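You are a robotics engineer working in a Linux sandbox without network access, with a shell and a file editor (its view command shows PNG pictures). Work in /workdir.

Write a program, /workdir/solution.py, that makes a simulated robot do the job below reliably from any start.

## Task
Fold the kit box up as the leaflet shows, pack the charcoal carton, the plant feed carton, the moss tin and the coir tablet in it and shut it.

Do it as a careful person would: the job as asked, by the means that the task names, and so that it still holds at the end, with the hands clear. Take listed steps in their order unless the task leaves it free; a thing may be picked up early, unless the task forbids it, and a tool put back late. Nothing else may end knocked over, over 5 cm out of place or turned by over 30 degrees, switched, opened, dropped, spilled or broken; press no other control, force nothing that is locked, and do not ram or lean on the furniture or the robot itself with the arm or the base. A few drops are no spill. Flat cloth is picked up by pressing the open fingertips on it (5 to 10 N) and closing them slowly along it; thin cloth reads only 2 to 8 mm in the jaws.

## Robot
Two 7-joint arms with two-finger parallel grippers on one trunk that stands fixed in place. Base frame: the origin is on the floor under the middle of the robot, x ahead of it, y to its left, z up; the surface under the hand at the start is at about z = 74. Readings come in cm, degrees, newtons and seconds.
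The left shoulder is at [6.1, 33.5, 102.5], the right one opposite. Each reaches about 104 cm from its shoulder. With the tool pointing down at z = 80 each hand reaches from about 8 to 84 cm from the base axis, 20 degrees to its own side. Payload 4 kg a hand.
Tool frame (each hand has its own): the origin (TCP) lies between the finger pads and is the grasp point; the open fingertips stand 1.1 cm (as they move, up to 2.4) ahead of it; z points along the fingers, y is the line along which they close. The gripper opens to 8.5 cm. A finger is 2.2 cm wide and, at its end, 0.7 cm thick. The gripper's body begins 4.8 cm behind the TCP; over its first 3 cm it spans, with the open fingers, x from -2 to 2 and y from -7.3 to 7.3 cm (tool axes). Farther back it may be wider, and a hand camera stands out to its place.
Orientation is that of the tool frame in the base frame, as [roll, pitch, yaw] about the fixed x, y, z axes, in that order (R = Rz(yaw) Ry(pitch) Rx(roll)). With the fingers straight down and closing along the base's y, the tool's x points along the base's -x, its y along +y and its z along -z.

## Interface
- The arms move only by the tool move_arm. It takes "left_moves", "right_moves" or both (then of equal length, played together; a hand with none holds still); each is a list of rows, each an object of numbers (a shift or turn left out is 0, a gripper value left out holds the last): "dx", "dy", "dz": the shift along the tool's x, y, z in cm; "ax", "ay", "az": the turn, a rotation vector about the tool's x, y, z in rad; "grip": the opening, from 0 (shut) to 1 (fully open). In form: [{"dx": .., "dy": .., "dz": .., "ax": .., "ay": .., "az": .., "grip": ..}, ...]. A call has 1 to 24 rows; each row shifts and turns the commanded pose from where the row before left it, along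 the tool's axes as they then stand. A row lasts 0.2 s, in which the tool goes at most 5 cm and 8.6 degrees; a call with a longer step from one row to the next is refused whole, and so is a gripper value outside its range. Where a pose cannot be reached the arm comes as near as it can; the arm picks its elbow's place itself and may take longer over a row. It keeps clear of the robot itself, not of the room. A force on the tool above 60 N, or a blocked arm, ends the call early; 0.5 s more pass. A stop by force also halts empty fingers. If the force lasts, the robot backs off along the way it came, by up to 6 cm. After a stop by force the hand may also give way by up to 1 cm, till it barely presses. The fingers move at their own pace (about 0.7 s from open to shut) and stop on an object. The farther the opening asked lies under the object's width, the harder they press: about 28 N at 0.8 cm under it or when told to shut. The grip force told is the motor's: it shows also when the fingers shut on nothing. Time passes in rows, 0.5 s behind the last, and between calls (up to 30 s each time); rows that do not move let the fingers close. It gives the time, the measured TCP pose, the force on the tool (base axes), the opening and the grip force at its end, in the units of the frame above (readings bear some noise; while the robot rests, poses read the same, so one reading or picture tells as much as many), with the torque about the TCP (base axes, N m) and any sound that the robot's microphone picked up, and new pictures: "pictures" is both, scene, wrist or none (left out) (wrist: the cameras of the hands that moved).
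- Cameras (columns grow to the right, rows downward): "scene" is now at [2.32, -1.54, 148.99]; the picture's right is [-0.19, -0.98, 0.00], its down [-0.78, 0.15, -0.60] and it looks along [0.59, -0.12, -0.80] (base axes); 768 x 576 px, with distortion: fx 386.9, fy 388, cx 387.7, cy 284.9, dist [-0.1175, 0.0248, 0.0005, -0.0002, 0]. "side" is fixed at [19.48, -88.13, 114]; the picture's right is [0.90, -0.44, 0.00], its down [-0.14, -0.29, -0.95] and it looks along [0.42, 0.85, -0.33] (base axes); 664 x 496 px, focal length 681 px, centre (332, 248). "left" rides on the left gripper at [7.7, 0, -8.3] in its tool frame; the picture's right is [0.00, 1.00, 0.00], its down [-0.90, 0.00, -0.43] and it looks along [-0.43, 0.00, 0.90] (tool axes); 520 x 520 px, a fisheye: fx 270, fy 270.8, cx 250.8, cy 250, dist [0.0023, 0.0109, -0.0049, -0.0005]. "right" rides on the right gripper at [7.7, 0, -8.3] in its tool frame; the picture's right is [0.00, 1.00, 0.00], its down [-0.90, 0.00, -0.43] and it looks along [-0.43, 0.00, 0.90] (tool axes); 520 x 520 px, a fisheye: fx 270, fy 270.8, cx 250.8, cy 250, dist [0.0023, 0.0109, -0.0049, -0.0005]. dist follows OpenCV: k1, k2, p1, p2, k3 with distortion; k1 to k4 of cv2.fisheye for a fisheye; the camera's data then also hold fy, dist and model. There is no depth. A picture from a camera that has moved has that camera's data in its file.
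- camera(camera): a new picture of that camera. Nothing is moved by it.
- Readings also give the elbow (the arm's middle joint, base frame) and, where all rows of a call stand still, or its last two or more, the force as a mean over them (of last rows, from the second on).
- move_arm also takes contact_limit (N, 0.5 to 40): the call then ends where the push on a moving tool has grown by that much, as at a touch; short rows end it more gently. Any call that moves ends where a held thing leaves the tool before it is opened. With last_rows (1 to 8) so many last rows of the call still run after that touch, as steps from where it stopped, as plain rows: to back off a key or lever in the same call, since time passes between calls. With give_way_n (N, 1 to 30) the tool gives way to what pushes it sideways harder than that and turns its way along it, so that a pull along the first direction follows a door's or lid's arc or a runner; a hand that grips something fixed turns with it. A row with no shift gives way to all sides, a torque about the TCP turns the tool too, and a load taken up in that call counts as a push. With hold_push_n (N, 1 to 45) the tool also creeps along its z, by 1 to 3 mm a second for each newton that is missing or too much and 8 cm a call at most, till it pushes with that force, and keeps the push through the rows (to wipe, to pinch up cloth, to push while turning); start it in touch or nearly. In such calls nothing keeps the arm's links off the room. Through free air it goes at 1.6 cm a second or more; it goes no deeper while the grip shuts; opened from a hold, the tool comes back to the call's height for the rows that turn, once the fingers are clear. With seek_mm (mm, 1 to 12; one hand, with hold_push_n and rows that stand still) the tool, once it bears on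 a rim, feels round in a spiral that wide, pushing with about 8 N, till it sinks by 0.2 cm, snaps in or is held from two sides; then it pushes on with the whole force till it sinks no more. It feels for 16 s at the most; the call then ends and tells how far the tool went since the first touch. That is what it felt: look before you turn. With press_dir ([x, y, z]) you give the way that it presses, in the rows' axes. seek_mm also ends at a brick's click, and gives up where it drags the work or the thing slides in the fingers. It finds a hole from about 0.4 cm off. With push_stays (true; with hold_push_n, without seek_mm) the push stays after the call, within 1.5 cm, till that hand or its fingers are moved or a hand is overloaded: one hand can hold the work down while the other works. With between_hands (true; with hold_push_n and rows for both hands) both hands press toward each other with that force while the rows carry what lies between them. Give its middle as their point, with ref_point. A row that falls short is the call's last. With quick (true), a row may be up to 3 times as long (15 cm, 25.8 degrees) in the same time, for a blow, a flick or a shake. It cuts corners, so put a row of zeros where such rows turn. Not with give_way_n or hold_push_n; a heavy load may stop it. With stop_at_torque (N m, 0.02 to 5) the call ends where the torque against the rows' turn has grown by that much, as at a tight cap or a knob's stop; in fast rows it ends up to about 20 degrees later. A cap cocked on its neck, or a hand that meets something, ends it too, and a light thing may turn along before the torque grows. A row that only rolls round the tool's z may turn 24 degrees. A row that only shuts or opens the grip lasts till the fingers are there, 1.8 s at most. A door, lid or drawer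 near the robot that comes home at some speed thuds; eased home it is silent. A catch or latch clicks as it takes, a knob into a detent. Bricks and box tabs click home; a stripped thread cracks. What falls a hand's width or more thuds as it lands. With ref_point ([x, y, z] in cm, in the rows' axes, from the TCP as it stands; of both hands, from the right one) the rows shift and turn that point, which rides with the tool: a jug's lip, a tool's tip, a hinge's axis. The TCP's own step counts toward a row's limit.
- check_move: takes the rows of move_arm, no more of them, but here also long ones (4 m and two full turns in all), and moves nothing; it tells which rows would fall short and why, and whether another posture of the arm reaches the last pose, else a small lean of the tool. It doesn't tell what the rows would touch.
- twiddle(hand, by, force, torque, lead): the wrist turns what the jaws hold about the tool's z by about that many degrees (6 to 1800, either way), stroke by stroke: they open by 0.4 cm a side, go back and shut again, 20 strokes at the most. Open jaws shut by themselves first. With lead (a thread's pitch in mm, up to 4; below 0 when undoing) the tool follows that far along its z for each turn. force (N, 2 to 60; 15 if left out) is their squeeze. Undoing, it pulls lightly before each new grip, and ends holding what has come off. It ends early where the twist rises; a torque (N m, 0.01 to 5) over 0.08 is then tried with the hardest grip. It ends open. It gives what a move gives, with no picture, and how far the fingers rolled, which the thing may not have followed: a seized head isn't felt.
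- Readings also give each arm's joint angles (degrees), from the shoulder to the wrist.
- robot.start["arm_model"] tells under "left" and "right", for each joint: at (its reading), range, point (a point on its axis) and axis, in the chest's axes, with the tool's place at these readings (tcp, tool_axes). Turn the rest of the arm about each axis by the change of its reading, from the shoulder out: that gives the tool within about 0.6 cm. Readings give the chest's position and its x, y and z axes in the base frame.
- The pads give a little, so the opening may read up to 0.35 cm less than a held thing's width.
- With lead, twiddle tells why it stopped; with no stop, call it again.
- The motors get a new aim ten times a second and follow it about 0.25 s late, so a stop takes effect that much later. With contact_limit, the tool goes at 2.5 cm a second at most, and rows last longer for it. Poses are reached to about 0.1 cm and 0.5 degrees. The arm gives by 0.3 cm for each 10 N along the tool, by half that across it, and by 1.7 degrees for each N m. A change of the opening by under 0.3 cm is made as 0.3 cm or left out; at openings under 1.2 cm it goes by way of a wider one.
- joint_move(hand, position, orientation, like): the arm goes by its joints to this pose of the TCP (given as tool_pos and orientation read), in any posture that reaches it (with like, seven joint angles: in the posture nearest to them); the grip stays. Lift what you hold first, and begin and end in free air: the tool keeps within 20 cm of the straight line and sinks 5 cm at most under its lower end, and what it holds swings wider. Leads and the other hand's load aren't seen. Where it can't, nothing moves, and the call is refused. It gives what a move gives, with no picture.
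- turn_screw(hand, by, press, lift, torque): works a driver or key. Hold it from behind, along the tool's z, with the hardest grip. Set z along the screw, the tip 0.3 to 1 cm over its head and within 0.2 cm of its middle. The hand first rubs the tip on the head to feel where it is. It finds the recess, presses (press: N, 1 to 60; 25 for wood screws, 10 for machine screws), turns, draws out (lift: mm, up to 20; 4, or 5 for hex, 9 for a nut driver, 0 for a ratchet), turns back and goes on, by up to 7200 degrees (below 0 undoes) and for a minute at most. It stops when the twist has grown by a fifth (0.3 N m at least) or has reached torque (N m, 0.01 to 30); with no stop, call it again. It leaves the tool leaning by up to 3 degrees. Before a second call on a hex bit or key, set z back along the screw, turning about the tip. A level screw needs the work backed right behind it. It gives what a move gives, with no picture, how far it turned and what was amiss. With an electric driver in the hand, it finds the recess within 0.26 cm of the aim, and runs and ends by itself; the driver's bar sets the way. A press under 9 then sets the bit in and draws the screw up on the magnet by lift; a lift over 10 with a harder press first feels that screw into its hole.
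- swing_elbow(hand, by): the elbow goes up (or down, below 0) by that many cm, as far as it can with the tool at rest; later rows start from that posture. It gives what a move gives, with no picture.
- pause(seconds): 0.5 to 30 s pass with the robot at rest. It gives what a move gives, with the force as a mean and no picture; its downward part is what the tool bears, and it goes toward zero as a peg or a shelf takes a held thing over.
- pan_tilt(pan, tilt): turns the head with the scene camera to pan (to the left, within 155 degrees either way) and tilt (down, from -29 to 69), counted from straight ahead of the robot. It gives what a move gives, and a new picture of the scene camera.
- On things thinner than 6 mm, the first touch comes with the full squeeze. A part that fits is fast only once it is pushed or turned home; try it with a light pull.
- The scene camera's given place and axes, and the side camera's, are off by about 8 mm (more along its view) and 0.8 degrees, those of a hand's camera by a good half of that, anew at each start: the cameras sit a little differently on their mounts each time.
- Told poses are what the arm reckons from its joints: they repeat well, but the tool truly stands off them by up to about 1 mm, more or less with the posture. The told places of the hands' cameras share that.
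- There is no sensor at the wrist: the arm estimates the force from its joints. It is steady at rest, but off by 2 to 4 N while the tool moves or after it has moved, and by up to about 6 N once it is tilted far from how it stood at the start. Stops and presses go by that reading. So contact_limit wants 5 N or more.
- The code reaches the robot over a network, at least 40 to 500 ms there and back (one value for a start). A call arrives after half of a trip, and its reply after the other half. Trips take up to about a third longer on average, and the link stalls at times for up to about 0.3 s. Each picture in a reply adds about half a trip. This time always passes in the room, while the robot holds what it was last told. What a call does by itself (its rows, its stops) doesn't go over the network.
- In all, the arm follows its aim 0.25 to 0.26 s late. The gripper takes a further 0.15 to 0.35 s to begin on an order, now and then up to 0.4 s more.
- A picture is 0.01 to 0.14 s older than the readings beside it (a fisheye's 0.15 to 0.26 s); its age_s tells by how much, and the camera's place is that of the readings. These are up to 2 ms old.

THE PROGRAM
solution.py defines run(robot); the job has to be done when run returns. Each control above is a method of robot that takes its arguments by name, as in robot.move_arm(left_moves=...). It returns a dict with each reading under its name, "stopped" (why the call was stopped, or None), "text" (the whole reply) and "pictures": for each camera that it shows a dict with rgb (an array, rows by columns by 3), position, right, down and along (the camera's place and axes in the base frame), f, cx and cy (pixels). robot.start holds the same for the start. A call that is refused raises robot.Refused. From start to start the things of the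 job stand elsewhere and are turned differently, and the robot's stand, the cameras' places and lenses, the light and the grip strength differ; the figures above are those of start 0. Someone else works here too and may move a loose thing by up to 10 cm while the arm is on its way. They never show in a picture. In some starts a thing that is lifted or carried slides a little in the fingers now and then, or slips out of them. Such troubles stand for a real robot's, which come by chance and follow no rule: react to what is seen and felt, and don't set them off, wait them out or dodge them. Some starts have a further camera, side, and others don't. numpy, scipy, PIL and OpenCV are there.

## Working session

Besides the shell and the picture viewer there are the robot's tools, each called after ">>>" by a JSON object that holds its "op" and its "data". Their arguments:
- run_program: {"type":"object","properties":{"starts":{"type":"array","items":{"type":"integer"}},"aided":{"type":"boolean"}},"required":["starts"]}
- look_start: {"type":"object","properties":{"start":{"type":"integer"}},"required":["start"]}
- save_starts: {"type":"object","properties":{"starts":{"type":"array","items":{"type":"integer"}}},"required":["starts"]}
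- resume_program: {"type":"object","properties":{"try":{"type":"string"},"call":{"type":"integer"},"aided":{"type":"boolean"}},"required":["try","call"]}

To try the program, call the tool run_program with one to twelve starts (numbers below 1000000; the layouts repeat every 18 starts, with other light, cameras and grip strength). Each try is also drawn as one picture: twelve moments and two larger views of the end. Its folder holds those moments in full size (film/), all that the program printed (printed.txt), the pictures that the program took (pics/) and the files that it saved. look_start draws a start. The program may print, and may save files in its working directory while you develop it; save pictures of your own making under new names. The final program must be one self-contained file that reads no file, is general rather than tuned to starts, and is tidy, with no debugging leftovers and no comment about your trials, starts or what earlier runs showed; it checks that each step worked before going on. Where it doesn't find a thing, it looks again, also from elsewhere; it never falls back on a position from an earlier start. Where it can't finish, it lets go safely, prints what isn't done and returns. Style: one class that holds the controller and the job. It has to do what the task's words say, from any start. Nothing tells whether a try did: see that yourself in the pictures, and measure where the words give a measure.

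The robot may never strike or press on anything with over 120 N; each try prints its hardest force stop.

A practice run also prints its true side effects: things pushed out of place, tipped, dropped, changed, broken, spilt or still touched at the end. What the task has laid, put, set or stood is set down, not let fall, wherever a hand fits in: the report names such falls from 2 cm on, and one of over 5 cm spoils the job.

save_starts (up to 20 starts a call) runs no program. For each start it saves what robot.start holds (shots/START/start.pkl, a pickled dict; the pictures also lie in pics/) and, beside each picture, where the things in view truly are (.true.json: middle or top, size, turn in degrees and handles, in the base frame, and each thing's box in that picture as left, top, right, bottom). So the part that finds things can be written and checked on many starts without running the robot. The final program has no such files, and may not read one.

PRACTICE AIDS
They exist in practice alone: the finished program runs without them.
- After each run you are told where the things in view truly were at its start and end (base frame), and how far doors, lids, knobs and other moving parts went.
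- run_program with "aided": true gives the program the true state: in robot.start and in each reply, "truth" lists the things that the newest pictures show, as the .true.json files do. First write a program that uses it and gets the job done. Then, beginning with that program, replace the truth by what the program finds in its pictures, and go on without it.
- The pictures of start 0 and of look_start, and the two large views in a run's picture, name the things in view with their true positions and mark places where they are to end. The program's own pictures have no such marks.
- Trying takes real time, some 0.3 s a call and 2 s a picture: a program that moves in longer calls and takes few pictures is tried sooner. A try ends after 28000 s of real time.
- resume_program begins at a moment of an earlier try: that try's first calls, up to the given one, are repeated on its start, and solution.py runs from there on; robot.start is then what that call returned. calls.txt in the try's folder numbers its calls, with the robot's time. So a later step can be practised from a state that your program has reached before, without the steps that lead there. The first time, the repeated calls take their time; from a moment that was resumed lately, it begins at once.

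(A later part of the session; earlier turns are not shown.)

```bash
cd /workdir && cat src/c_vision.py src/d_look.py
```

```text
    # ---------------------------------------------------------------- cameras

    def view(self, name, picture):
        """A picture with its colours balanced on the table and the robot masked out."""
        view = dict(picture, name=name)
        view['clear'] = self.clear_of_robot(view)
        colour = cv2.GaussianBlur(picture['rgb'].astype(np.float32), (0, 0), 0.7)
        view['colour'] = colour / self.white_of(view, colour)
        red, green, blue = cv2.split(view['colour'])
        most, least = view['colour'].max(axis=2) + 10, view['colour'].min(axis=2) + 10
        view['card'] = (red - blue) / (green + 10) / CARD_TINT
        view['charcoal carton'] = -1.4 * np.log(most) - 2 * (most - least) / most
        view['plant feed carton'] = np.maximum((np.minimum(red, green) - blue) / (green + 10) - 0.25, 0) / 0.4
        brown = (red - 1.6 * green + 0.6 * blue) / (green + 10) / 0.27
        view['coir tablet'] = np.maximum(np.minimum(brown, 4 - 1.5 * brown), -0.1)
        view['moss tin'] = np.maximum(green - np.maximum(red, blue), 0) / (green + 10) / 0.3
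        return view

    def white_of(self, view, colour):
        """A camera's colour cast: the tint of the least warm part of the work area, taken once."""
        if view['name'] not in self.white:
            area = np.stack(np.meshgrid(np.arange(45, 66), np.arange(-22, 50), [self.table]), -1)
            pixels = self.project(view, area.reshape(-1, 3))
            seen = self.sample(colour, pixels)[self.sample(view['clear'], pixels) > 0.99]
            seen = seen[(seen.min(1) > 40) & (seen.max(1) < 250)]
            if len(seen) < 100:
                return np.float32(1)
            tints = (seen / seen[:, 1:2])[np.argsort(seen[:, 0] / seen[:, 2])]
            self.white[view['name']] = np.median(tints[len(tints) // 20:len(tints) // 3], axis=0)
        return self.white[view['name']]

    def camera(self, view, mount=None):
        """The camera's place and axes, corrected for how it sits on its mount."""
        mount = self.mount[view['name']] if mount is None else mount
        axes = np.array([view['right'], view['down'], view['along']], float)
        turn = cv2.Rodrigues(np.radians(mount[3:]))[0]
        return np.array(view['position']) + mount[:3] @ axes, turn @ axes

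    def project(self, view, points, mount=None):
        """The pixels at which points show; far outside the picture for those behind the lens."""
        place, axes = self.camera(view, mount)
        x, y, z = np.moveaxis((points - place) @ axes.T, -1, 0)
        side = np.hypot(x, y) + 1e-9
        off_axis = np.arctan2(side, z)
        k = view.get('dist', np.zeros(5))
        if view.get('model') == 'fisheye':
            scale = off_axis * np.polyval([*k[3::-1], 1], off_axis ** 2) / side
            x, y, limit = x * scale, y * scale, 1.3
        else:
            x, y, limit = x / np.maximum(z, 1e-3), y / np.maximum(z, 1e-3), 1.05
            r2 = x * x + y * y
            scale = np.polyval([k[4], k[1], k[0], 1], r2)
            x, y = (x * scale + 2 * k[2] * x * y + k[3] * (r2 + 2 * x * x),
                    y * scale + 2 * k[3] * x * y + k[2] * (r2 + 2 * y * y))
        pixels = np.stack([view['f'] * x + view['cx'], view.get('fy', view['f']) * y + view['cy']], -1)
        return np.where((off_axis < limit)[..., None], pixels, -2000.0)

    def rays(self, view, pixels):
        """The directions in which pixels look."""
        matrix = np.array([[view['f'], 0, view['cx']], [0, view.get('fy', view['f']), view['cy']],
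                           [0, 0, 1.0]])
        lens = cv2.fisheye if view.get('model') == 'fisheye' else cv2
        flat = lens.undistortPoints(pixels.reshape(-1, 1, 2).astype(float), matrix,
                                    np.array(view.get('dist', np.zeros(5)), float))[:, 0]
        rays = np.column_stack([flat, np.ones(len(flat))]) @ self.camera(view)[1]
        return rays / np.linalg.norm(rays, axis=1, keepdims=True)

    def limbs(self, hand, own_camera):
        """An arm as rods with round ends: (one end, the other, radius)."""
        place, axes = self.measured(hand)
        width = self.reply[hand + '_grip_width']
        rods = [((0, -5.5, -6.5), (0, 5.5, -6.5), 3.0)]
        for side in (-1, 1):
            knuckle = (0, side * (width / 2 + 1.2), tip_ahead(width) - 4.5)
            rods += [((0, side * (width / 2 + 0.4), tip_ahead(width) - 0.7), knuckle, 1.55),
                     (knuckle, (0, side * 6, -5), 1.7)]
        if not own_camera:
            rods += [((0, 0, -11), (8.5, 0, -9.5), 3.0), ((0, 0, -10), (0, 0, -WRIST_BEHIND_TCP), 5.8)]
        rods = [(place + axes @ a, place + axes @ b, radius) for a, b, radius in rods]
        if not own_camera:
            elbow = np.array(self.reply[hand + '_elbow'])
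            rods += [(place - WRIST_BEHIND_TCP * axes[:, 2], elbow, 6.5), (elbow, SHOULDER[hand], 7.0)]
        return rods

    def clear_of_robot(self, view):
        """1 where the picture shows the room, 0 on the robot and outside a fisheye's circle."""
        rows, columns = view['rgb'].shape[:2]
        grid = np.stack(np.meshgrid(np.arange(1.5, columns, 4), np.arange(1.5, rows, 4)), -1)
        place, rays = self.camera(view)[0], self.rays(view, grid)
        clear = np.ones(len(rays), bool)
        for hand in HANDS:
            for a, b, radius in self.limbs(hand, hand == view['name']):
                start = (a - place) - (rays @ (a - place))[:, None] * rays
                run = (b - a) - (rays @ (b - a))[:, None] * rays
                t = np.clip(-(start * run).sum(1) / ((run * run).sum(1) + 1e-9), 0, 1)[:, None]
                ahead = ((a - place + t * (b - a)) * rays).sum(1) > 0
                clear &= ~ahead | (np.linalg.norm(start + t * run, axis=1) > radius)
        clear = clear.reshape(grid.shape[:2])
        if view.get('model') == 'fisheye':
            clear &= np.hypot(grid[..., 0] - view['cx'], grid[..., 1] - view['cy']) < 1.08 * view['f']
            clear &= grid[..., 1] < view['cy'] + 0.35 * view['f']
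        return cv2.resize(clear.astype(np.float32), (columns, rows), interpolation=cv2.INTER_NEAREST)

    @staticmethod
    def sample(image, pixels):
        """An image's values at pixels; 0 outside it."""
        count = pixels.size // 2
        flat = np.zeros((count // 1024 * 1024 + 1024, 2), np.float32)
        flat[:count] = pixels.reshape(-1, 2)
        values = cv2.remap(image, flat.reshape(-1, 1024, 2), None, cv2.INTER_LINEAR)
        return values.reshape(-1, *image.shape[2:])[:count].reshape(*pixels.shape[:-1], *image.shape[2:])

    # ---------------------------------------------------------------- fitting outlines

    def box_slabs(self, state):
        """Each panel as a slab in the base frame: (rim points, outward directions, half thickness)."""
        places, slabs = {}, []
        for name, (parent, crease, outward, _) in PANELS.items():
            if parent is None:
                turn, shift = rot(UP, state['yaw']), np.array([state['x'], state['y'], self.table + BOARD / 2])
            else:
                turn, shift = places[parent]
                fold, pivot = rot(np.cross([*outward, 0], UP), state[name]), np.array([*crease, 0])
                turn, shift = turn @ fold, shift + turn @ (pivot - fold @ pivot)
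            places[name] = turn, shift
            slabs.append((RIMS[name][0] @ turn.T + shift, RIMS[name][1] @ turn.T, turn[:, 2] * BOARD / 2))
        return slabs

    def silhouette(self, view, slabs):
        """1 on the pixels that the slabs cover."""
        mask = np.zeros(view['clear'].shape, np.uint8)
        for points, _, half in slabs:
            for face in self.project(view, np.array([points + half, points - half])):
                face = face[face[:, 0] > -1000]
                if len(face) > 2:
                    cv2.fillPoly(mask, [np.round(face * 8).astype(np.int32)], 1, shift=3)
        return mask

    def match_edges(self, view, slabs, layer, reach):
        """Seeks the edge near each free point of the slabs' outline, within reach (cm).

        Gives the points' numbers and faces, the outline's normals in the picture, the pixels
        at which the edges lie, and which of the points found an edge at all.
        """
        points, outward, half = self.stacked(slabs)
        middle = self.project(view, points)
        along = self.project(view, points + np.cross(outward, half)) - middle
        normal = along[:, ::-1] * [1, -1] / (np.linalg.norm(along, axis=1, keepdims=True) + 1e-9)
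        normal *= np.sign(((self.project(view, points + 0.1 * outward) - middle) * normal).sum(1))[:, None]
        face = np.sign(((self.project(view, points + half) - middle) * normal).sum(1))[:, None]
        pixel = self.project(view, points + face * half)
        beside = pixel[:, None] + normal[:, None] * np.array([-3, 2.5, 5])[:, None]
        covered = self.sample(self.silhouette(view, slabs), beside)
        free = (self.sample(view['clear'], beside).min(1) > 0.99) & (covered[:, 1:].max(1) == 0)
        index = np.flatnonzero(free & (covered[:, 0] > 0))
        pixel, normal = pixel[index], normal[index]
        span = np.maximum(2.5, reach * view['f'] / np.linalg.norm(points[index] - view['position'], axis=1))
        steps = np.arange(-np.ceil(span.max(initial=3)) - 3, np.ceil(span.max(initial=3)) + 3.1, 0.5)
        line = pixel[:, None] + normal[:, None] * steps[:, None]
        profile = sum(self.sample(view[layer], line + normal[:, None, ::-1] * [s, -s]) for s in (-1.2, 0, 1.2)) / 3
        drop = sum(profile[:, 4 - k:-4 - k] - profile[:, 4 + k:len(steps) - 4 + k] for k in (1, 2, 3, 4)) / 4
        steps = steps[4:-4]
        merit = np.minimum(drop, 0.6 + 0.2 * drop) * (1 - 0.4 * (steps / span[:, None]) ** 2)
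        peak = (drop >= np.roll(drop, 1, 1)) & (drop >= np.roll(drop, -1, 1)) & (abs(steps) <= span[:, None])
        best = np.argmax(np.where(peak & (self.sample(view['clear'], line[:, 4:-4]) > 0.99), merit, 0), axis=1)
        before, top, after = (drop[np.arange(len(index)), np.clip(best + k, 0, len(steps) - 1)] for k in (-1, 0, 1))
        offset = steps[best] + 0.25 * (after - before) / (2 * top - before - after + 1e-6)
        return index, face[index], normal, pixel + normal * offset[:, None], (best > 0) & (top > 0.22)

    @staticmethod
    def stacked(slabs):
        return (np.vstack([slab[0] for slab in slabs]), np.vstack([slab[1] for slab in slabs]),
                np.vstack([np.broadcast_to(slab[2], slab[0].shape) for slab in slabs]))

    def fit(self, views, shape, guess, spread, layer, reaches, calibrate=False):
        """Fits a shape's outline to the edges in the views by robust least squares.

        The entries of guess that spread names are free, within about that much; with calibrate the
        cameras' mounts are too. Gives the state and, per view, (points on an edge, points in sight).
        """
        names, state = list(spread), dict(guess)
        cameras = sorted({view['name'] for view in views}) if calibrate else []
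        prior = np.array([*spread.values(), *[MOUNT_SPREAD[name] for name in cameras for _ in range(6)]])
        for reach in reaches:
            slabs = shape(state)
            points, _, half = self.stacked(slabs)
            nudged = [self.stacked(shape({**state, name: state[name] + 0.05})) for name in names]
            system = np.diag(prior ** -2.0)
            pull = -system @ np.array([*[state[name] - guess[name] for name in names],
                                       *[value for name in cameras for value in self.mount[name]]])
            rows, support = [], []
            for view in views:
                index, face, normal, edge, found = self.match_edges(view, slabs, layer, reach)
                spot = points[index] + face * half[index]
                pixel = self.project(view, spot)
                slope = np.zeros((len(index), len(prior)))
                for k, (moved, _, moved_half) in enumerate(nudged):
                    shift = self.project(view, moved[index] + face * moved_half[index]) - pixel
                    slope[:, k] = (shift * normal).sum(1) / 0.05
                for k in range(6 if calibrate else 0):
                    shift = self.project(view, spot, self.mount[view['name']] + 0.05 * np.eye(6)[k]) - pixel
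                    slope[:, len(names) + 6 * cameras.index(view['name']) + k] = (shift * normal).sum(1) / 0.05
                miss = ((edge - pixel) * normal).sum(1)
                scale = view['f'] / np.linalg.norm(spot - view['position'], axis=1)
                noise = 0.8 + 0.08 * scale
                found &= abs(slope).max(1, initial=0) < 500
                rows.append(np.column_stack([slope, miss, 0.4 + 0.3 * reach * scale])[found] / noise[found, None])
                support.append((int((found & (abs(miss) < 0.9 + 0.2 * scale)).sum()), len(index)))
            rows = np.vstack(rows)
            slope, miss, tolerance = rows[:, :-2], rows[:, -2], rows[:, -1]
            step = np.zeros(len(prior))
            for _ in range(4):
                weighted = slope.T / (1 + ((miss - slope @ step) / tolerance) ** 2) ** 1.5
                step = np.linalg.solve(system + weighted @ slope, pull + weighted @ miss)
            state.update({name: state[name] + change for name, change in zip(names, step)})
            for name, change in zip(cameras, step[len(names):].reshape(-1, 6)):
                self.mount[name] = self.mount[name] + change
        return state, np.array(support)

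    @staticmethod
    def card_votes(view):
        """+1 on card-coloured pixels, -1 on others, 0 on the robot."""
        card = view['card']
        return np.clip(np.minimum(4 * card - 2.4, 7 - 4 * card), -1, 1) * view['clear']

    def search_box(self, views, xs, ys, yaws):
        """The place on a grid where the box, folded as it now is, lies most on card colour."""
        points, outward, _ = self.stacked(self.box_slabs({**self.box, 'x': 0, 'y': 0, 'yaw': 0}))
        points = (points - 0.7 * outward)[::5]
        places = np.stack(np.meshgrid(xs, ys, [0]), -1).reshape(-1, 1, 3)
        votes = [cv2.blur(self.card_votes(view), (5, 5)) for view in views]
        scores = np.array([sum(self.sample(vote, self.project(view, places + points @ rot(UP, yaw).T)).sum(1)
                               for view, vote in zip(views, votes)) for yaw in yaws])
        turn, place = np.unravel_index(scores.argmax(), scores.shape)
        return {**self.box, 'x': places[place, 0, 0], 'y': places[place, 0, 1], 'yaw': float(yaws[turn])}

    # ---------------------------------------------------------------- the table and the things

    def from_above(self, view, layer, height=0.0):
        """A layer of a view as seen from above on the map's grid; NaN where the view shows nothing."""
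        pixels = self.project(view, MAP + (self.table + height) * UP)
        values = self.sample(view[layer], pixels)
        values[self.sample(view['clear'], pixels) < 0.99] = np.nan
        return values

    @staticmethod
    def median_of(stack):
        """The median along the first axis over the values that are not NaN."""
        ordered, count = np.sort(stack, axis=0), np.isfinite(stack).sum(axis=0, keepdims=True)
        return sum(np.take_along_axis(ordered, i, axis=0)[0] for i in ((count - 1) // 2, count // 2)) / 2

    def map_table(self, views):
        """Finds the table's near edge, the things on its top and the room there is round them."""
        outlines = [((points - self.table * UP - MAP[0, 0])[:, 1::-1] / CELL).round().astype(np.int32)
                    for points, _, _ in self.box_slabs(self.box)]
        blank = np.zeros(MAP.shape[:2], np.uint8)
        for outline in outlines:
            cv2.fillPoly(blank, [outline], 1)
        blank = cv2.dilate(blank, np.ones((9, 9))) > 0
        middle = ~blank & (abs(MAP[..., 1] - 16) < 38)
        layers = []
        for view in views:
            colour = np.log(self.from_above(view, 'colour') + 5)
            level = colour[middle & (abs(MAP[..., 0] - self.box['x'] - 4) < 12), 1]
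            if view['name'] in HANDS and np.isfinite(level).sum() > 200:
                layers.append(colour - np.nanmedian(level))
        layers = np.array(layers)
        tint = layers.max(axis=3) - layers.min(axis=3)
        rough = np.minimum(abs(layers - np.roll(layers, 4, axis=2))[..., 1], 0.15) + np.minimum(tint, 0.15)
        rough[:, ~middle] = np.nan
        profile = np.nan_to_num(self.median_of(np.hstack(rough).T), nan=0.1)
        step, xs = np.convolve(profile, np.repeat([-1, 1], 6), 'valid'), MAP[6:-5, 0, 0] - CELL / 2
        first = np.argmax(step > 0.7 * step[xs < self.box['x']].max())
        self.edge = xs[first + step[first:first + 4].argmax()]
        shade = np.nan_to_num(self.median_of(layers[..., 1]), nan=-3).astype(np.float32)
        contrast = cv2.morphologyEx(cv2.blur(shade, (3, 3)), cv2.MORPH_GRADIENT, np.ones((5, 5)))
        plain = (blank | (contrast < 0.3) & (self.median_of(tint) < 0.16)) & (MAP[..., 0] > self.edge)
        regions = cv2.connectedComponents(plain.astype(np.uint8), connectivity=4)[1]
        free = regions == np.bincount(regions[blank & plain]).argmax()
        hull = cv2.convexHull(np.argwhere(free)[:, ::-1].astype(np.int32))
        self.top = (cv2.fillConvexPoly(np.zeros(MAP.shape[:2], np.uint8), hull, 1)
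                    & cv2.dilate(free.astype(np.uint8), np.ones((25, 25)))) > 0
        for name in THINGS:
            self.things[name] = self.find_thing(views, name, self.top)
            if self.things[name]:
                free |= self.top & (self.distance_to(name, MAP) < 6.5)
        free = ndimage.binary_closing(free | (MAP[..., 0] < self.edge + 1.5), iterations=3, border_value=1)
        self.room = CELL * (ndimage.distance_transform_edt(free) - ndimage.distance_transform_edt(~free))

    def room_at(self, points):
        """How far points lie from whatever stands fixed on the table, or from its far ends."""
        cells = np.moveaxis(points[..., :2] - MAP[0, 0, :2], -1, 0) / CELL
        return ndimage.map_coordinates(self.room, cells, order=1, mode='nearest')

    def distance_to(self, name, points):
        """How far points lie from a thing's middle, seen from above."""
        return np.hypot(points[..., 0] - self.things[name]['x'], points[..., 1] - self.things[name]['y'])

    def gap_to(self, name, points):
        """How far points lie outside a thing's outline, seen from above."""
        thing = self.things[name]
        if thing['size'][0] == thing['size'][1]:
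            return self.distance_to(name, points) - thing['size'][0] / 2
        offset = (points[..., :2] - [thing['x'], thing['y']]) @ rot(UP, thing['yaw'])[:2, :2]
        return (abs(offset) - np.array(thing['size'][:2]) / 2).max(axis=-1)

    def thing_slabs(self, state):
        """A thing as one thick slab, lying as state says."""
        length, breadth, height = state['size']
        if length == breadth:
            outline = [polar(length / 2, angle) for angle in range(0, 360, 12)]
        else:
            outline = mirrored([(length / 2, -breadth / 2), (length / 2, breadth / 2)])
        points, outward = rim(outline, 0.45)
        turn = rot(UP, state['yaw'])
        middle = np.array([state['x'], state['y'], self.table + state['foot'] + height / 2])
        return [(points @ turn.T + middle, outward @ turn.T, UP * height / 2)]

    def spots(self, views, name, area):
        """Places in an area of the map where a patch of the thing's colour stands out, best first."""
        def ring(layer, radius):
            shifts = [np.round(polar(radius / CELL, angle)).astype(int) for angle in range(0, 360, 30)]
            return np.sort([np.roll(layer, tuple(shift), axis=(0, 1))[area] for shift in shifts], axis=0)

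        scores = []
        for view in views:
            layer = self.from_above(view, name, 1.5)
            filled = cv2.morphologyEx(np.nan_to_num(layer, nan=-9), cv2.MORPH_CLOSE,
                                      np.ones((9, 9) if name == 'moss tin' else (5, 5)))
            scores.append(ring(filled + 0 * layer, 1.3)[2] - ring(layer, 4.6)[7])
        score, places = np.nan_to_num(self.median_of(np.array(scores))), MAP[area][:, :2]
        spots = []
        while len(spots) < 3 and score.max(initial=0) > 0.15:
            distance = np.linalg.norm(places - places[score.argmax()], axis=1)
            spots.append(places[(distance < 3) & (score > 0.7 * score.max())].mean(axis=0))
            score[distance < 4] = 0
        return spots

    def find_thing(self, views, name, area, upset=False):
        """How a thing lies, and how much of its outline shows there (0 to 1); None if none does.

        With upset it may also stand on a narrow side or lie on another thing.
        """
        length, breadth, height = THINGS[name]
        lies = [(THINGS[name], 0.0, 0.0)]
        if upset:
            lies += [(THINGS[name], height + BOARD, 0.1), ((length, height, breadth), 0.0, 0.12),
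                     ((breadth, height, length), 0.0, 0.15)]
        weights = [[1.0 if view['name'] in HANDS else 0.5] for view in views]
        found = []
        for (x, y), (size, foot, doubt) in product(self.spots(views, name, area), lies):
            turns = {'yaw': 25} if size[0] != size[1] else {}
            for yaw in range(0, 180, 36 if turns else 180):
                guess = {'x': x, 'y': y, 'yaw': yaw, 'foot': foot, 'size': size}
                state, support = self.fit(views, self.thing_slabs, guess,
                                          {'x': 1.2, 'y': 1.2, **turns}, name, (1.5, 1, 0.7, 0.5, 0.4))
                found.append({**state, 'sure': self.share(support * weights) - doubt})
        return max((state for state in found if state['sure'] > 0.5), key=lambda state: state['sure'], default=None)

    # ---------------------------------------------------------------- looking

    def lookout(self, hand):
        """The pose, well above the box, from which a hand's camera sees its half of it."""
        top = self.stacked(self.box_slabs(self.box))[0][:, 2].max() - self.table
        spot = self.to_base((16 if hand == 'left' else -14) * V)
        return self.over(hand, spot, self.box['yaw'], max(22, top + 8))

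    def withdraw(self, hands=HANDS):
        """Takes hands straight up off the work and on to their lookouts."""
        if self.holder in hands:
            self.fly(self.holder, [self.shifted(self.holder, 7 * UP)])
            self.holder = None
        goals = {hand: self.lookout(hand) for hand in hands}
        rises = {hand: goals[hand][0][2] - self.aim[hand][0][2] - 3 for hand in hands}
        if max(rises.values()) > 1:
            self.move({hand: [self.shifted(hand, max(0, rises[hand]) * UP)] for hand in hands}, pace=4.5)
        self.opening.update({hand: 0.0 for hand in hands})
        self.move({hand: [goals[hand]] for hand in hands}, pace=4.5)
        for hand in hands:
            self.settle(hand)

    def stand_by(self):
        """Takes the left hand out beyond the lid."""
        self.fly('left', [self.over('left', self.to_base(43 * V), self.box['yaw'], 25)])

    def survey(self):
        """Finds the flat box, sets the cameras right by its outline and maps the table."""
        views = [self.view(name, picture) for name, picture in self.reply['pictures'].items()
                 if name in self.mount]
        self.box = self.search_box(views, np.arange(35, 81, 3), np.arange(-25, 53, 3), np.arange(-90, 91, 10))
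        self.opening = {hand: 0.0 for hand in HANDS}
        spots = {'left': self.to_base(14 * V), 'right': self.to_base(0 * V) - 22 * V}
        for roll in (90, 0):
            self.move({hand: [self.over(hand, spots[hand], np.sign(self.roll[hand]) * roll)] for hand in HANDS},
                      pace=4.5)
            views += self.photograph()
        self.search_near(views, 4, 12)
        self.box, support = self.fit(views, self.box_slabs, self.box, {'x': 3, 'y': 3, 'yaw': 8}, 'card',
                                     (2, 1.5, 1, 0.6, 0.4, 0.4, 0.4), calibrate=True)
        if self.share(support) < 0.7:
            raise RuntimeError('the flat box is not in sight')
        self.map_table(views)

    def search_near(self, views, shift, turn):
        """Seeks the box within a shift and a turn of where it is thought to be."""
        for shifts, turns in ((np.arange(-shift, shift + 1, 2), np.arange(-turn, turn + 1, 6)),
                              (np.arange(-2, 2.1, 0.5), np.arange(-6, 7, 2))):
            self.box = self.search_box(views, self.box['x'] + shifts, self.box['y'] + shifts,
                                       self.box['yaw'] + turns)

    @staticmethod
    def share(support):
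        """The part of an outline in sight that lies on edges."""
        return support[:, 0].sum() / (support[:, 1].sum() + 4)

    def scan(self, views, name):
        """Sets a crease to the angle at which the box best fills the card-coloured pixels.

        Of angles that look alike, the one nearest to that expected is taken.
        """
        angles = np.arange(-48 if 'ear' in name else 0, 121, 6.0)
        votes = [self.card_votes(view) for view in views]
        scores = []
        for angle in angles:
            slabs = self.box_slabs({**self.box, name: angle})
            scores.append(sum((vote * self.silhouette(view, slabs)).sum() for view, vote in zip(views, votes)))
        self.box[name] = angles[np.argmax(np.array(scores) - 1.0 * abs(angles - self.box[name]))]

    def locate(self, views, unsure):
        """Fits the box to the views; gives how much of its outline agrees with them."""
        for name in unsure:
            self.scan(views, name)
        spread = {'x': 1.5, 'y': 1.5, 'yaw': 5, **{name: 4 for name in unsure}}
        self.box, support = self.fit(views, self.box_slabs, self.box, spread, 'card', (1.5, 1, 0.6, 0.4, 0.4))
        return self.share(support)

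    def look(self, *unsure):
        """Finds the box anew with the hands that are free, and the angles of the creases named."""
        hands = [hand for hand in HANDS if hand != self.holder]
        self.withdraw(hands)
        views = self.photograph(hands)
        expected = dict(self.box)
        if self.locate(views, unsure) < 0.7:
            self.box = expected
            self.search_near(views, 14, 48)
            if self.locate(views, unsure) < 0.55:
                raise RuntimeError('the box is not where or how it should be')
        return views

    def find(self, name):
        """Looks for a thing where it was last seen, then all over the table."""
        last = self.things[name]
        spots = [(x, y) for y in (-15, 5, -30) for x in (self.edge + 15, self.edge + 35)]
        for i, spot in enumerate(([(last['x'], last['y'])] if last else []) + spots):
            self.fly('right', [self.over('right', spot, 0)])
            views = self.photograph(['right'])
            found = self.find_thing(views, name, self.top)
            if found:
                self.things[name] = found
                return
        raise RuntimeError(f'the {name} is not in sight')
```

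```bash
cd /workdir && cat src/h_things.py src/i_job.py src/dev.py
```

```text
    # ---------------------------------------------------------------- the things

    def holding(self, thing, grip):
        """The right hand's pose on a thing. A grip is (turn from the thing's length, lean, width)."""
        turn, lean, width = grip
        axes = rot(UP, thing['yaw'] + turn) @ rot(V, -lean) @ frame(U)
        tip = np.array([thing['x'], thing['y'], self.table + thing['foot'] + 0.7])
        return tip + axes[:, 2] * [0.9, 0.9, 0] + 0.5 * np.sin(np.radians(lean)) * UP \
            - axes[:, 2] * tip_ahead(width), axes

    def awkward(self, name, thing, grip, play):
        """By how many cm a grip on a thing lacks reach, or room for fingers that stand play off it."""
        place, axes = self.holding(thing, grip)
        roll = self.lean_and_roll(axes, ROLL_MIDDLE['right'])[2]
        middle = np.array([thing['x'], thing['y'], 0])
        fingers = np.array([middle + axes @ [x, side * (grip[2] / 2 + play + 0.9), 0]
                            for side in (-1, 1) for x in (-1.1, 0, 1.1)])
        walls = abs(abs(np.array([self.to_box(finger)[:2] for finger in fingers])).max(axis=1) - 8.2) - 1.2
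        gaps = [self.gap_to(other, fingers).min() for other in THINGS if other != name and self.things[other]]
        return max(self.stretch('right', place, axes) - (REACH - 1), -min(walls.min(), *gaps, 9),
                   (abs(roll - self.bearing('right', place, axes)) - 130) / 10)

    def grips(self, name):
        """The grips on a thing, the easiest first."""
        thing = self.things[name]
        grips = [(turn, lean, thing['size'][1 if turn % 180 == 0 else 0])
                 for turn in range(0, 360, 15 if name in ROUND else 90) for lean in (0, 12, 25, 45)]

        def effort(grip):
            roll = (thing['yaw'] + grip[0] - self.box['yaw'] - 60 + 180) % 360 - 180
            return 20 * max(0, self.awkward(name, thing, grip, 0.8) + 0.3) + grip[1] / 15 + abs(roll) / 150 \
                + 5 * (grip[1] > 25 or grip[2] > thing['size'][1])
        return sorted(grips, key=effort)

    def pick(self, name):
        """Takes a thing in the right hand, looking again from just above it; gives the grip."""
        self.find(name)
        for _ in range(4):
            thing, grip = self.things[name], self.grips(name)[0]
            place, axes = self.holding(thing, grip)
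            opening = min(8.5, grip[2] + 1.6)
            self.fly('right', [(place - 12 * axes[:, 2], axes), (place - 6 * axes[:, 2], axes)], opening)
            seen = self.find_thing(self.photograph(['right']), name, self.top & (self.distance_to(name, MAP) < 3))
            if seen:
                break
            self.withdraw(['right'])
            self.find(name)
        else:
            raise RuntimeError(f'the {name} does not lie still')
        thing.update(x=seen['x'], y=seen['y'])
        place, axes = self.holding(thing, grip)
        self.go('right', [(place - 3 * axes[:, 2], axes)])
        self.guarded('right', [(place, axes)])
        self.jaws('right', grip[2] - 0.7)
        self.carried = name
        self.still_held(grip)
        return grip

    def still_held(self, grip):
        if self.width('right') < grip[2] - 0.5:
            name, self.carried = self.carried, None
            raise RuntimeError(f'the {name} is not in the hand')

    def put(self, goal, grip):
        """Carries what the right hand holds to goal, low but over the tray's walls, and sets it down."""
        start = self.things[self.carried]
        turn = (self.lean_and_roll(self.holding(goal, grip)[1], ROLL_MIDDLE['right'])[2] - self.roll['right'])
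        way = []
        for part in np.linspace(0, 1, 13):
            thing = {key: start[key] + part * (goal[key] - start[key]) for key in ('x', 'y')}
            off_box = abs(self.to_box(np.array([thing['x'], thing['y'], 0]))[:2]).max()
            thing.update(yaw=start['yaw'] + part * turn, foot=np.interp(off_box, (15, 20), (6.6, 3.0)))
            way.append(self.holding(thing, grip))
        for poses in (way[:1], way[1:]):
            self.go('right', poses, pace=2.5)
            self.still_held(grip)
        self.settle('right')
        self.go('right', [self.holding({**goal, 'foot': goal['foot'] + 2.5}, grip)])
        self.go('right', [self.holding({**goal, 'foot': goal['foot'] - 0.1}, grip)], pace=0.5, contact_limit=7)
        self.still_held(grip)
        self.jaws('right', min(8.5, grip[2] + 0.9))
        self.things[self.carried], self.carried = goal, None
        self.fly('right', [self.shifted('right', -9 * self.aim['right'][1][:, 2])])

    def set_aside(self, name, places, needs):
        """Puts a thing down within easy reach, clear of the room needed at these places of the box."""
        grip = self.pick(name)
        thing = self.things[name]
        spots = MAP[::2, ::2][self.top[::2, ::2]]
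        slack = [self.room_at(spots) - 4, spots[:, 0] - self.edge - 5,
                 REACH - 8 - np.linalg.norm(spots[:, :2] - SHOULDER['right'][:2], axis=1)]
        slack += [self.clearance(places, need, spots).min(axis=0) - 5 for need in needs]
        slack += [self.distance_to(other, spots) - 9 for other in self.loose() if other != name]
        x, y, _ = spots[np.argmax(np.minimum(np.min(slack, axis=0), 0) - 0.02 * self.distance_to(name, spots))]
        roll = 0 if grip[2] > thing['size'][1] else 60
        self.put({**thing, 'x': x, 'y': y, 'yaw': roll - grip[0], 'foot': 0.0}, grip)
        self.withdraw(['right'])

    def slot(self, name, grip):
        """The free place on the box's floor nearest to the one meant for a thing."""
        def lying(u, v):
            x, y, _ = self.to_base(np.array([u, v, 0]))
            return {**self.things[name], 'x': x, 'y': y, 'yaw': self.box['yaw'] + 90 - grip[0], 'foot': BOARD}

        def cost(spot):
            outline = self.thing_slabs(name, lying(*spot))[0][0]
            gaps = [self.gap_to(other, outline).min() for other in THINGS if other != name and self.things[other]]
            short = max(self.awkward(name, lying(*spot), grip, 0.45), 0.5 - min(*gaps, 9),
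                        abs(spot[1]) + self.things[name]['size'][0] / 2 - 6.6)
            return 10 * max(0, short) + np.linalg.norm(np.subtract(spot, SLOTS[name]))
        return lying(*min([SLOTS[name]] + [(u, v) for u in np.arange(-4, 4.1) for v in np.arange(-4, 4.1)], key=cost))

    def is_packed(self, name):
        """Whether a thing lies on the floor, clear of where the wings and the flap come down."""
        outline = self.thing_slabs(name, self.things[name])[0][0]
        return abs(np.array([self.to_box(point)[:2] for point in outline])).max() < 7.2

    def pack(self, name):
        """Puts a thing into the box; one that lies too far for a good grip is fetched nearer first."""
        self.look()
        self.fly('left', [self.over('left', self.to_base(40 * V), self.box['yaw'], 26)])
        self.find(name)
        if self.is_packed(name):
            return
        turn, lean, width = self.grips(name)[0]
        if lean > 25 or width > self.things[name]['size'][1]:
            self.set_aside(name, self.here()[None], [FOR_LID])
        grip = self.pick(name)
        self.put(self.slot(name, grip), grip)
        self.withdraw(['right'])
        self.find(name)
        if not self.is_packed(name):
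            raise RuntimeError(f'the {name} does not lie in the box')

    # ---------------------------------------------------------------- the job

    def let_go(self):
        """Sets down what is carried, frees both hands and lifts them clear."""
        if self.carried:
            self.go('right', [self.shifted('right', (self.table + 2 - self.aim['right'][0][2]) * UP)],
                    pace=0.5, contact_limit=7)
        hands = sorted(HANDS, key=lambda hand: (hand == self.holder, -self.tip(hand)[2]))
        self.carried = self.holder = None
        for hand in hands:
            self.settle(hand)
            if self.tip(hand)[2] > 18:
                self.fly(hand, [self.within_reach(hand, *self.shifted(hand, 8 * np.sign(SHOULDER[hand][1]) * V))])
                continue
            if self.opening[hand] > 0 or self.width(hand) > 0.15:
                self.jaws(hand, min(8.5, self.width(hand) + 1.5))
            self.fly(hand, [self.shifted(hand, -7 * self.aim[hand][1][:, 2])])
        self.withdraw()

    def attempt(self, label, step, unsure):
        """Runs a step till it has worked; before another go it looks at the creases it may have changed."""
        for i in range(6):
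            try:
                if i:
                    self.let_go()
                    if unsure is not None:
                        self.look(*unsure)
                step()
                return True
            except (RuntimeError, self.robot.Refused) as error:
                print(f'{label}: {error}')
        return False

    def steps_of_job(self):
        """The steps in the leaflet's order: (what for, how, the creases it changes)."""
        sides = (('near', -1), ('far', 1))
        steps = [('find the box', self.survey, None)]
        steps += [(f'fold the {side} side', partial(self.fold_side, f'{side} side', su), [f'{side} side'])
                  for side, su in sides]
        steps += [(f'fold the {side} {end} ear', partial(self.fold_ear, f'{side} {end} ear', su, sv),
                   [f'{side} {end} ear']) for end, sv in (('front', -1), ('back', 1)) for side, su in sides]
        steps += [('start the front wall', self.tip_forward, ['front wall']),
                  ('raise the front wall', self.raise_front, ['front wall']),
                  ('roll the inner wall', self.roll_inner_wall, ['front wall', 'wall top', 'inner wall']),
                  ('raise the back wall', self.raise_back, ['back wall'])]
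        steps += [(f'fold the {side} wing', partial(self.fold_wing, f'{side} wing', su),
                   ['back wall', f'{side} wing']) for side, su in sides]
        steps += [('crease the wings', self.crease_wings, ['back wall', 'near wing', 'far wing']),
                  ('fold the flap', self.fold_flap, ['back wall', 'flap'])]
        steps += [(f'pack the {name}', partial(self.pack, name), []) for name in THINGS]
        return steps + [('shut the box', self.shut, ['back wall', 'lid', 'flap'])]

    def run(self):
        steps = self.steps_of_job()
        while steps and self.attempt(*steps[0]):
            steps.pop(0)
        if steps:
            print('Not done:', '; '.join(step[0] for step in steps))
            self.attempt('let go', self.let_go, None)
        else:
            print('The box is folded, packed and shut.')


def run(robot):
    KitPacker(robot).run()


# ======================= DEV ONLY =======================
import pickle, sys, time as _time, traceback
LOG = open('log.txt', 'w')
def say(*a): print(*a, file=LOG, flush=True)
TRUE = {'kit box left side': 'near side', 'kit box right side': 'far side', 'kit box front wall': 'front wall', 'kit box back wall': 'back wall',
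        'kit box left back ear': 'near back ear', 'kit box left front ear': 'near front ear', 'kit box right back ear': 'far back ear',
        'kit box right front ear': 'far front ear', 'kit box wall top': 'wall top', 'kit box inner wall': 'inner wall', 'kit box lid': 'lid',
        'kit box left lid wing': 'near wing', 'kit box right lid wing': 'far wing', 'kit box lid flap': 'flap'}
def short(n): return ''.join(w[0] for w in n.split()).upper() if ' ' in n else n.upper()
def truth_of(r):
    t = {}
    for e in r.get('truth') or []:
        if e['name'] in TRUE: t[TRUE[e['name']]] = e['now']
        elif e['name'] == 'kit box': t.update(x=e['centre'][0], y=e['centre'][1], yaw=e['yaw'], tilt=e['tilt'])
        elif 'centre' in e: t[e['name']] = (*e['centre'], e.get('yaw'), e.get('tilt'))
    return t
class Spy:
    def __init__(s, robot):
        s.robot = robot; s.start = robot.start; s.Refused = robot.Refused; s.n = 0; s.job = None; s.keys = robot.start['text']
        s.save(robot.start)
    def save(s, r):
        d = {k: v for k, v in r.items() if k != 'pictures'}
        d['pictures'] = {n: {**p, 'rgb': cv2.imencode('.png', np.ascontiguousarray(p['rgb']))[1]} for n, p in r['pictures'].items() if n != 'side'}
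        if s.job: d['job'] = {k: v for k, v in vars(s.job).items() if k in KEEP}
        pickle.dump(d, open(f'look_{s.n:04d}.pkl', 'wb'))
    def __getattr__(s, name):
        def call(**kw):
            r = getattr(s.robot, name)(**kw); s.n += 1; j = s.job
            if r.get('pictures'): s.save(r)
            f = sys._getframe(1); chain = []
            while f and len(chain) < 2:
                if f.f_code.co_name not in ('move', 'go', 'fly', 'press', 'wrapped', '<lambda>', 'attempt', 'guarded', 'jaws', 'photograph', 'pinch', 'wait'): chain.append(f'{f.f_code.co_name}:{f.f_lineno}')
                f = f.f_back
            t = f"#{s.n} {r['time']:.0f}s {'<'.join(chain)}"
            if j is not None and name != 'check_move':
                old = j.reply; j.reply = r
                for h in HANDS:
                    if h + '_moves' in kw:
                        e = np.linalg.norm(j.measured(h)[0] - j.aim[h][0])
                        t += f" {h[0].upper()}{np.round(j.tip(h), 2).tolist()} w{j.width(h):.1f} e{e:.2f} j6={r[h + '_joint angles'][5]:.0f}"
                    t += f" F{h[0]}{np.round(j.force(h)).astype(int).tolist()}"
                j.reply = old
            if r['stopped']: t += ' STOP ' + str(r['stopped'])[:300] + str([r[h + '_joint angles'] for h in HANDS])
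            for l in r['text'].split('\n'):
                k = l.split(':')[0]
                if k not in s.keys and 'joints allow' not in k and 'mean force' not in k and 'still pressing' not in k and l != r['stopped']: t += ' | ' + l[:250]
            say(t.replace(', ', ','))
            tr = truth_of(r)
            if tr: say('      true', fmt(tr))
            return r
        return call
KEEP = ('mount', 'white', 'table', 'box', 'things', 'edge', 'opening', 'holder', 'carried')
def fmt(b):
    return (f"({b['x']:.2f},{b['y']:.2f},{b['yaw']:.1f})" if 'x' in b else '') + (f" tilt{b['tilt']}" if b.get('tilt') else '') + ' ' + ' '.join(f"{short(n)}={b[n]:.0f}" for n in sorted(CREASES) if n in b and abs(b[n]) > 1.5)
class DevPacker(KitPacker):
    def attempt(self, label, step, unsure):
        say('=====', label, f"call {self.robot.n} t={self.reply['time']:.0f}")
        pickle.dump({k: v for k, v in vars(self).items() if k not in ('robot', 'reply')}, open(f'state_{self.robot.n:04d}.pkl', 'wb'))
        def wrapped():
            try: step()
            except Exception as e:
                say('!!!!!', label, repr(e), traceback.format_exc().split('\n')[-7:-1] if not isinstance(e, RuntimeError) else ''); raise
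        return super().attempt(label, wrapped, unsure)
    def locate(self, views, unsure):
        t0 = _time.process_time(); q = super().locate(views, unsure); t = truth_of(self.reply)
        e = [round(self.box[k] - t[k], 1) for k in ('x', 'y', 'yaw')] if 'x' in t else ''
        say(f'      SEEN {q:.2f}', fmt(self.box), 'err', str(e).replace('np.float64', ''), {short(n): round(self.box[n] - t[n]) for n in unsure if n in t}, f'{_time.process_time() - t0:.1f}s')
        return q
    def find_thing(self, views, name, area):
        f = super().find_thing(views, name, area); t = truth_of(self.reply).get(name)
        say('      THING', name, f and f"({f['x']:.1f},{f['y']:.1f},{f['yaw']:.0f}) sure {f['sure']:.2f}", 'true', t)
        return f
    def plan(self, needs, later):
        g, b = super().plan(needs, later)
        say('      PLAN', np.round(self.here(), 1), '->', np.round(g, 1), b, 'short', np.round(self.shortfall(np.array([self.here(), g]), needs), 1), 'edge', self.edge)
        return g, b
def start_job(robot):
    spy = Spy(robot); j = DevPacker(spy); spy.job = j
    return j
def run(robot):
    start_job(robot).run()
```

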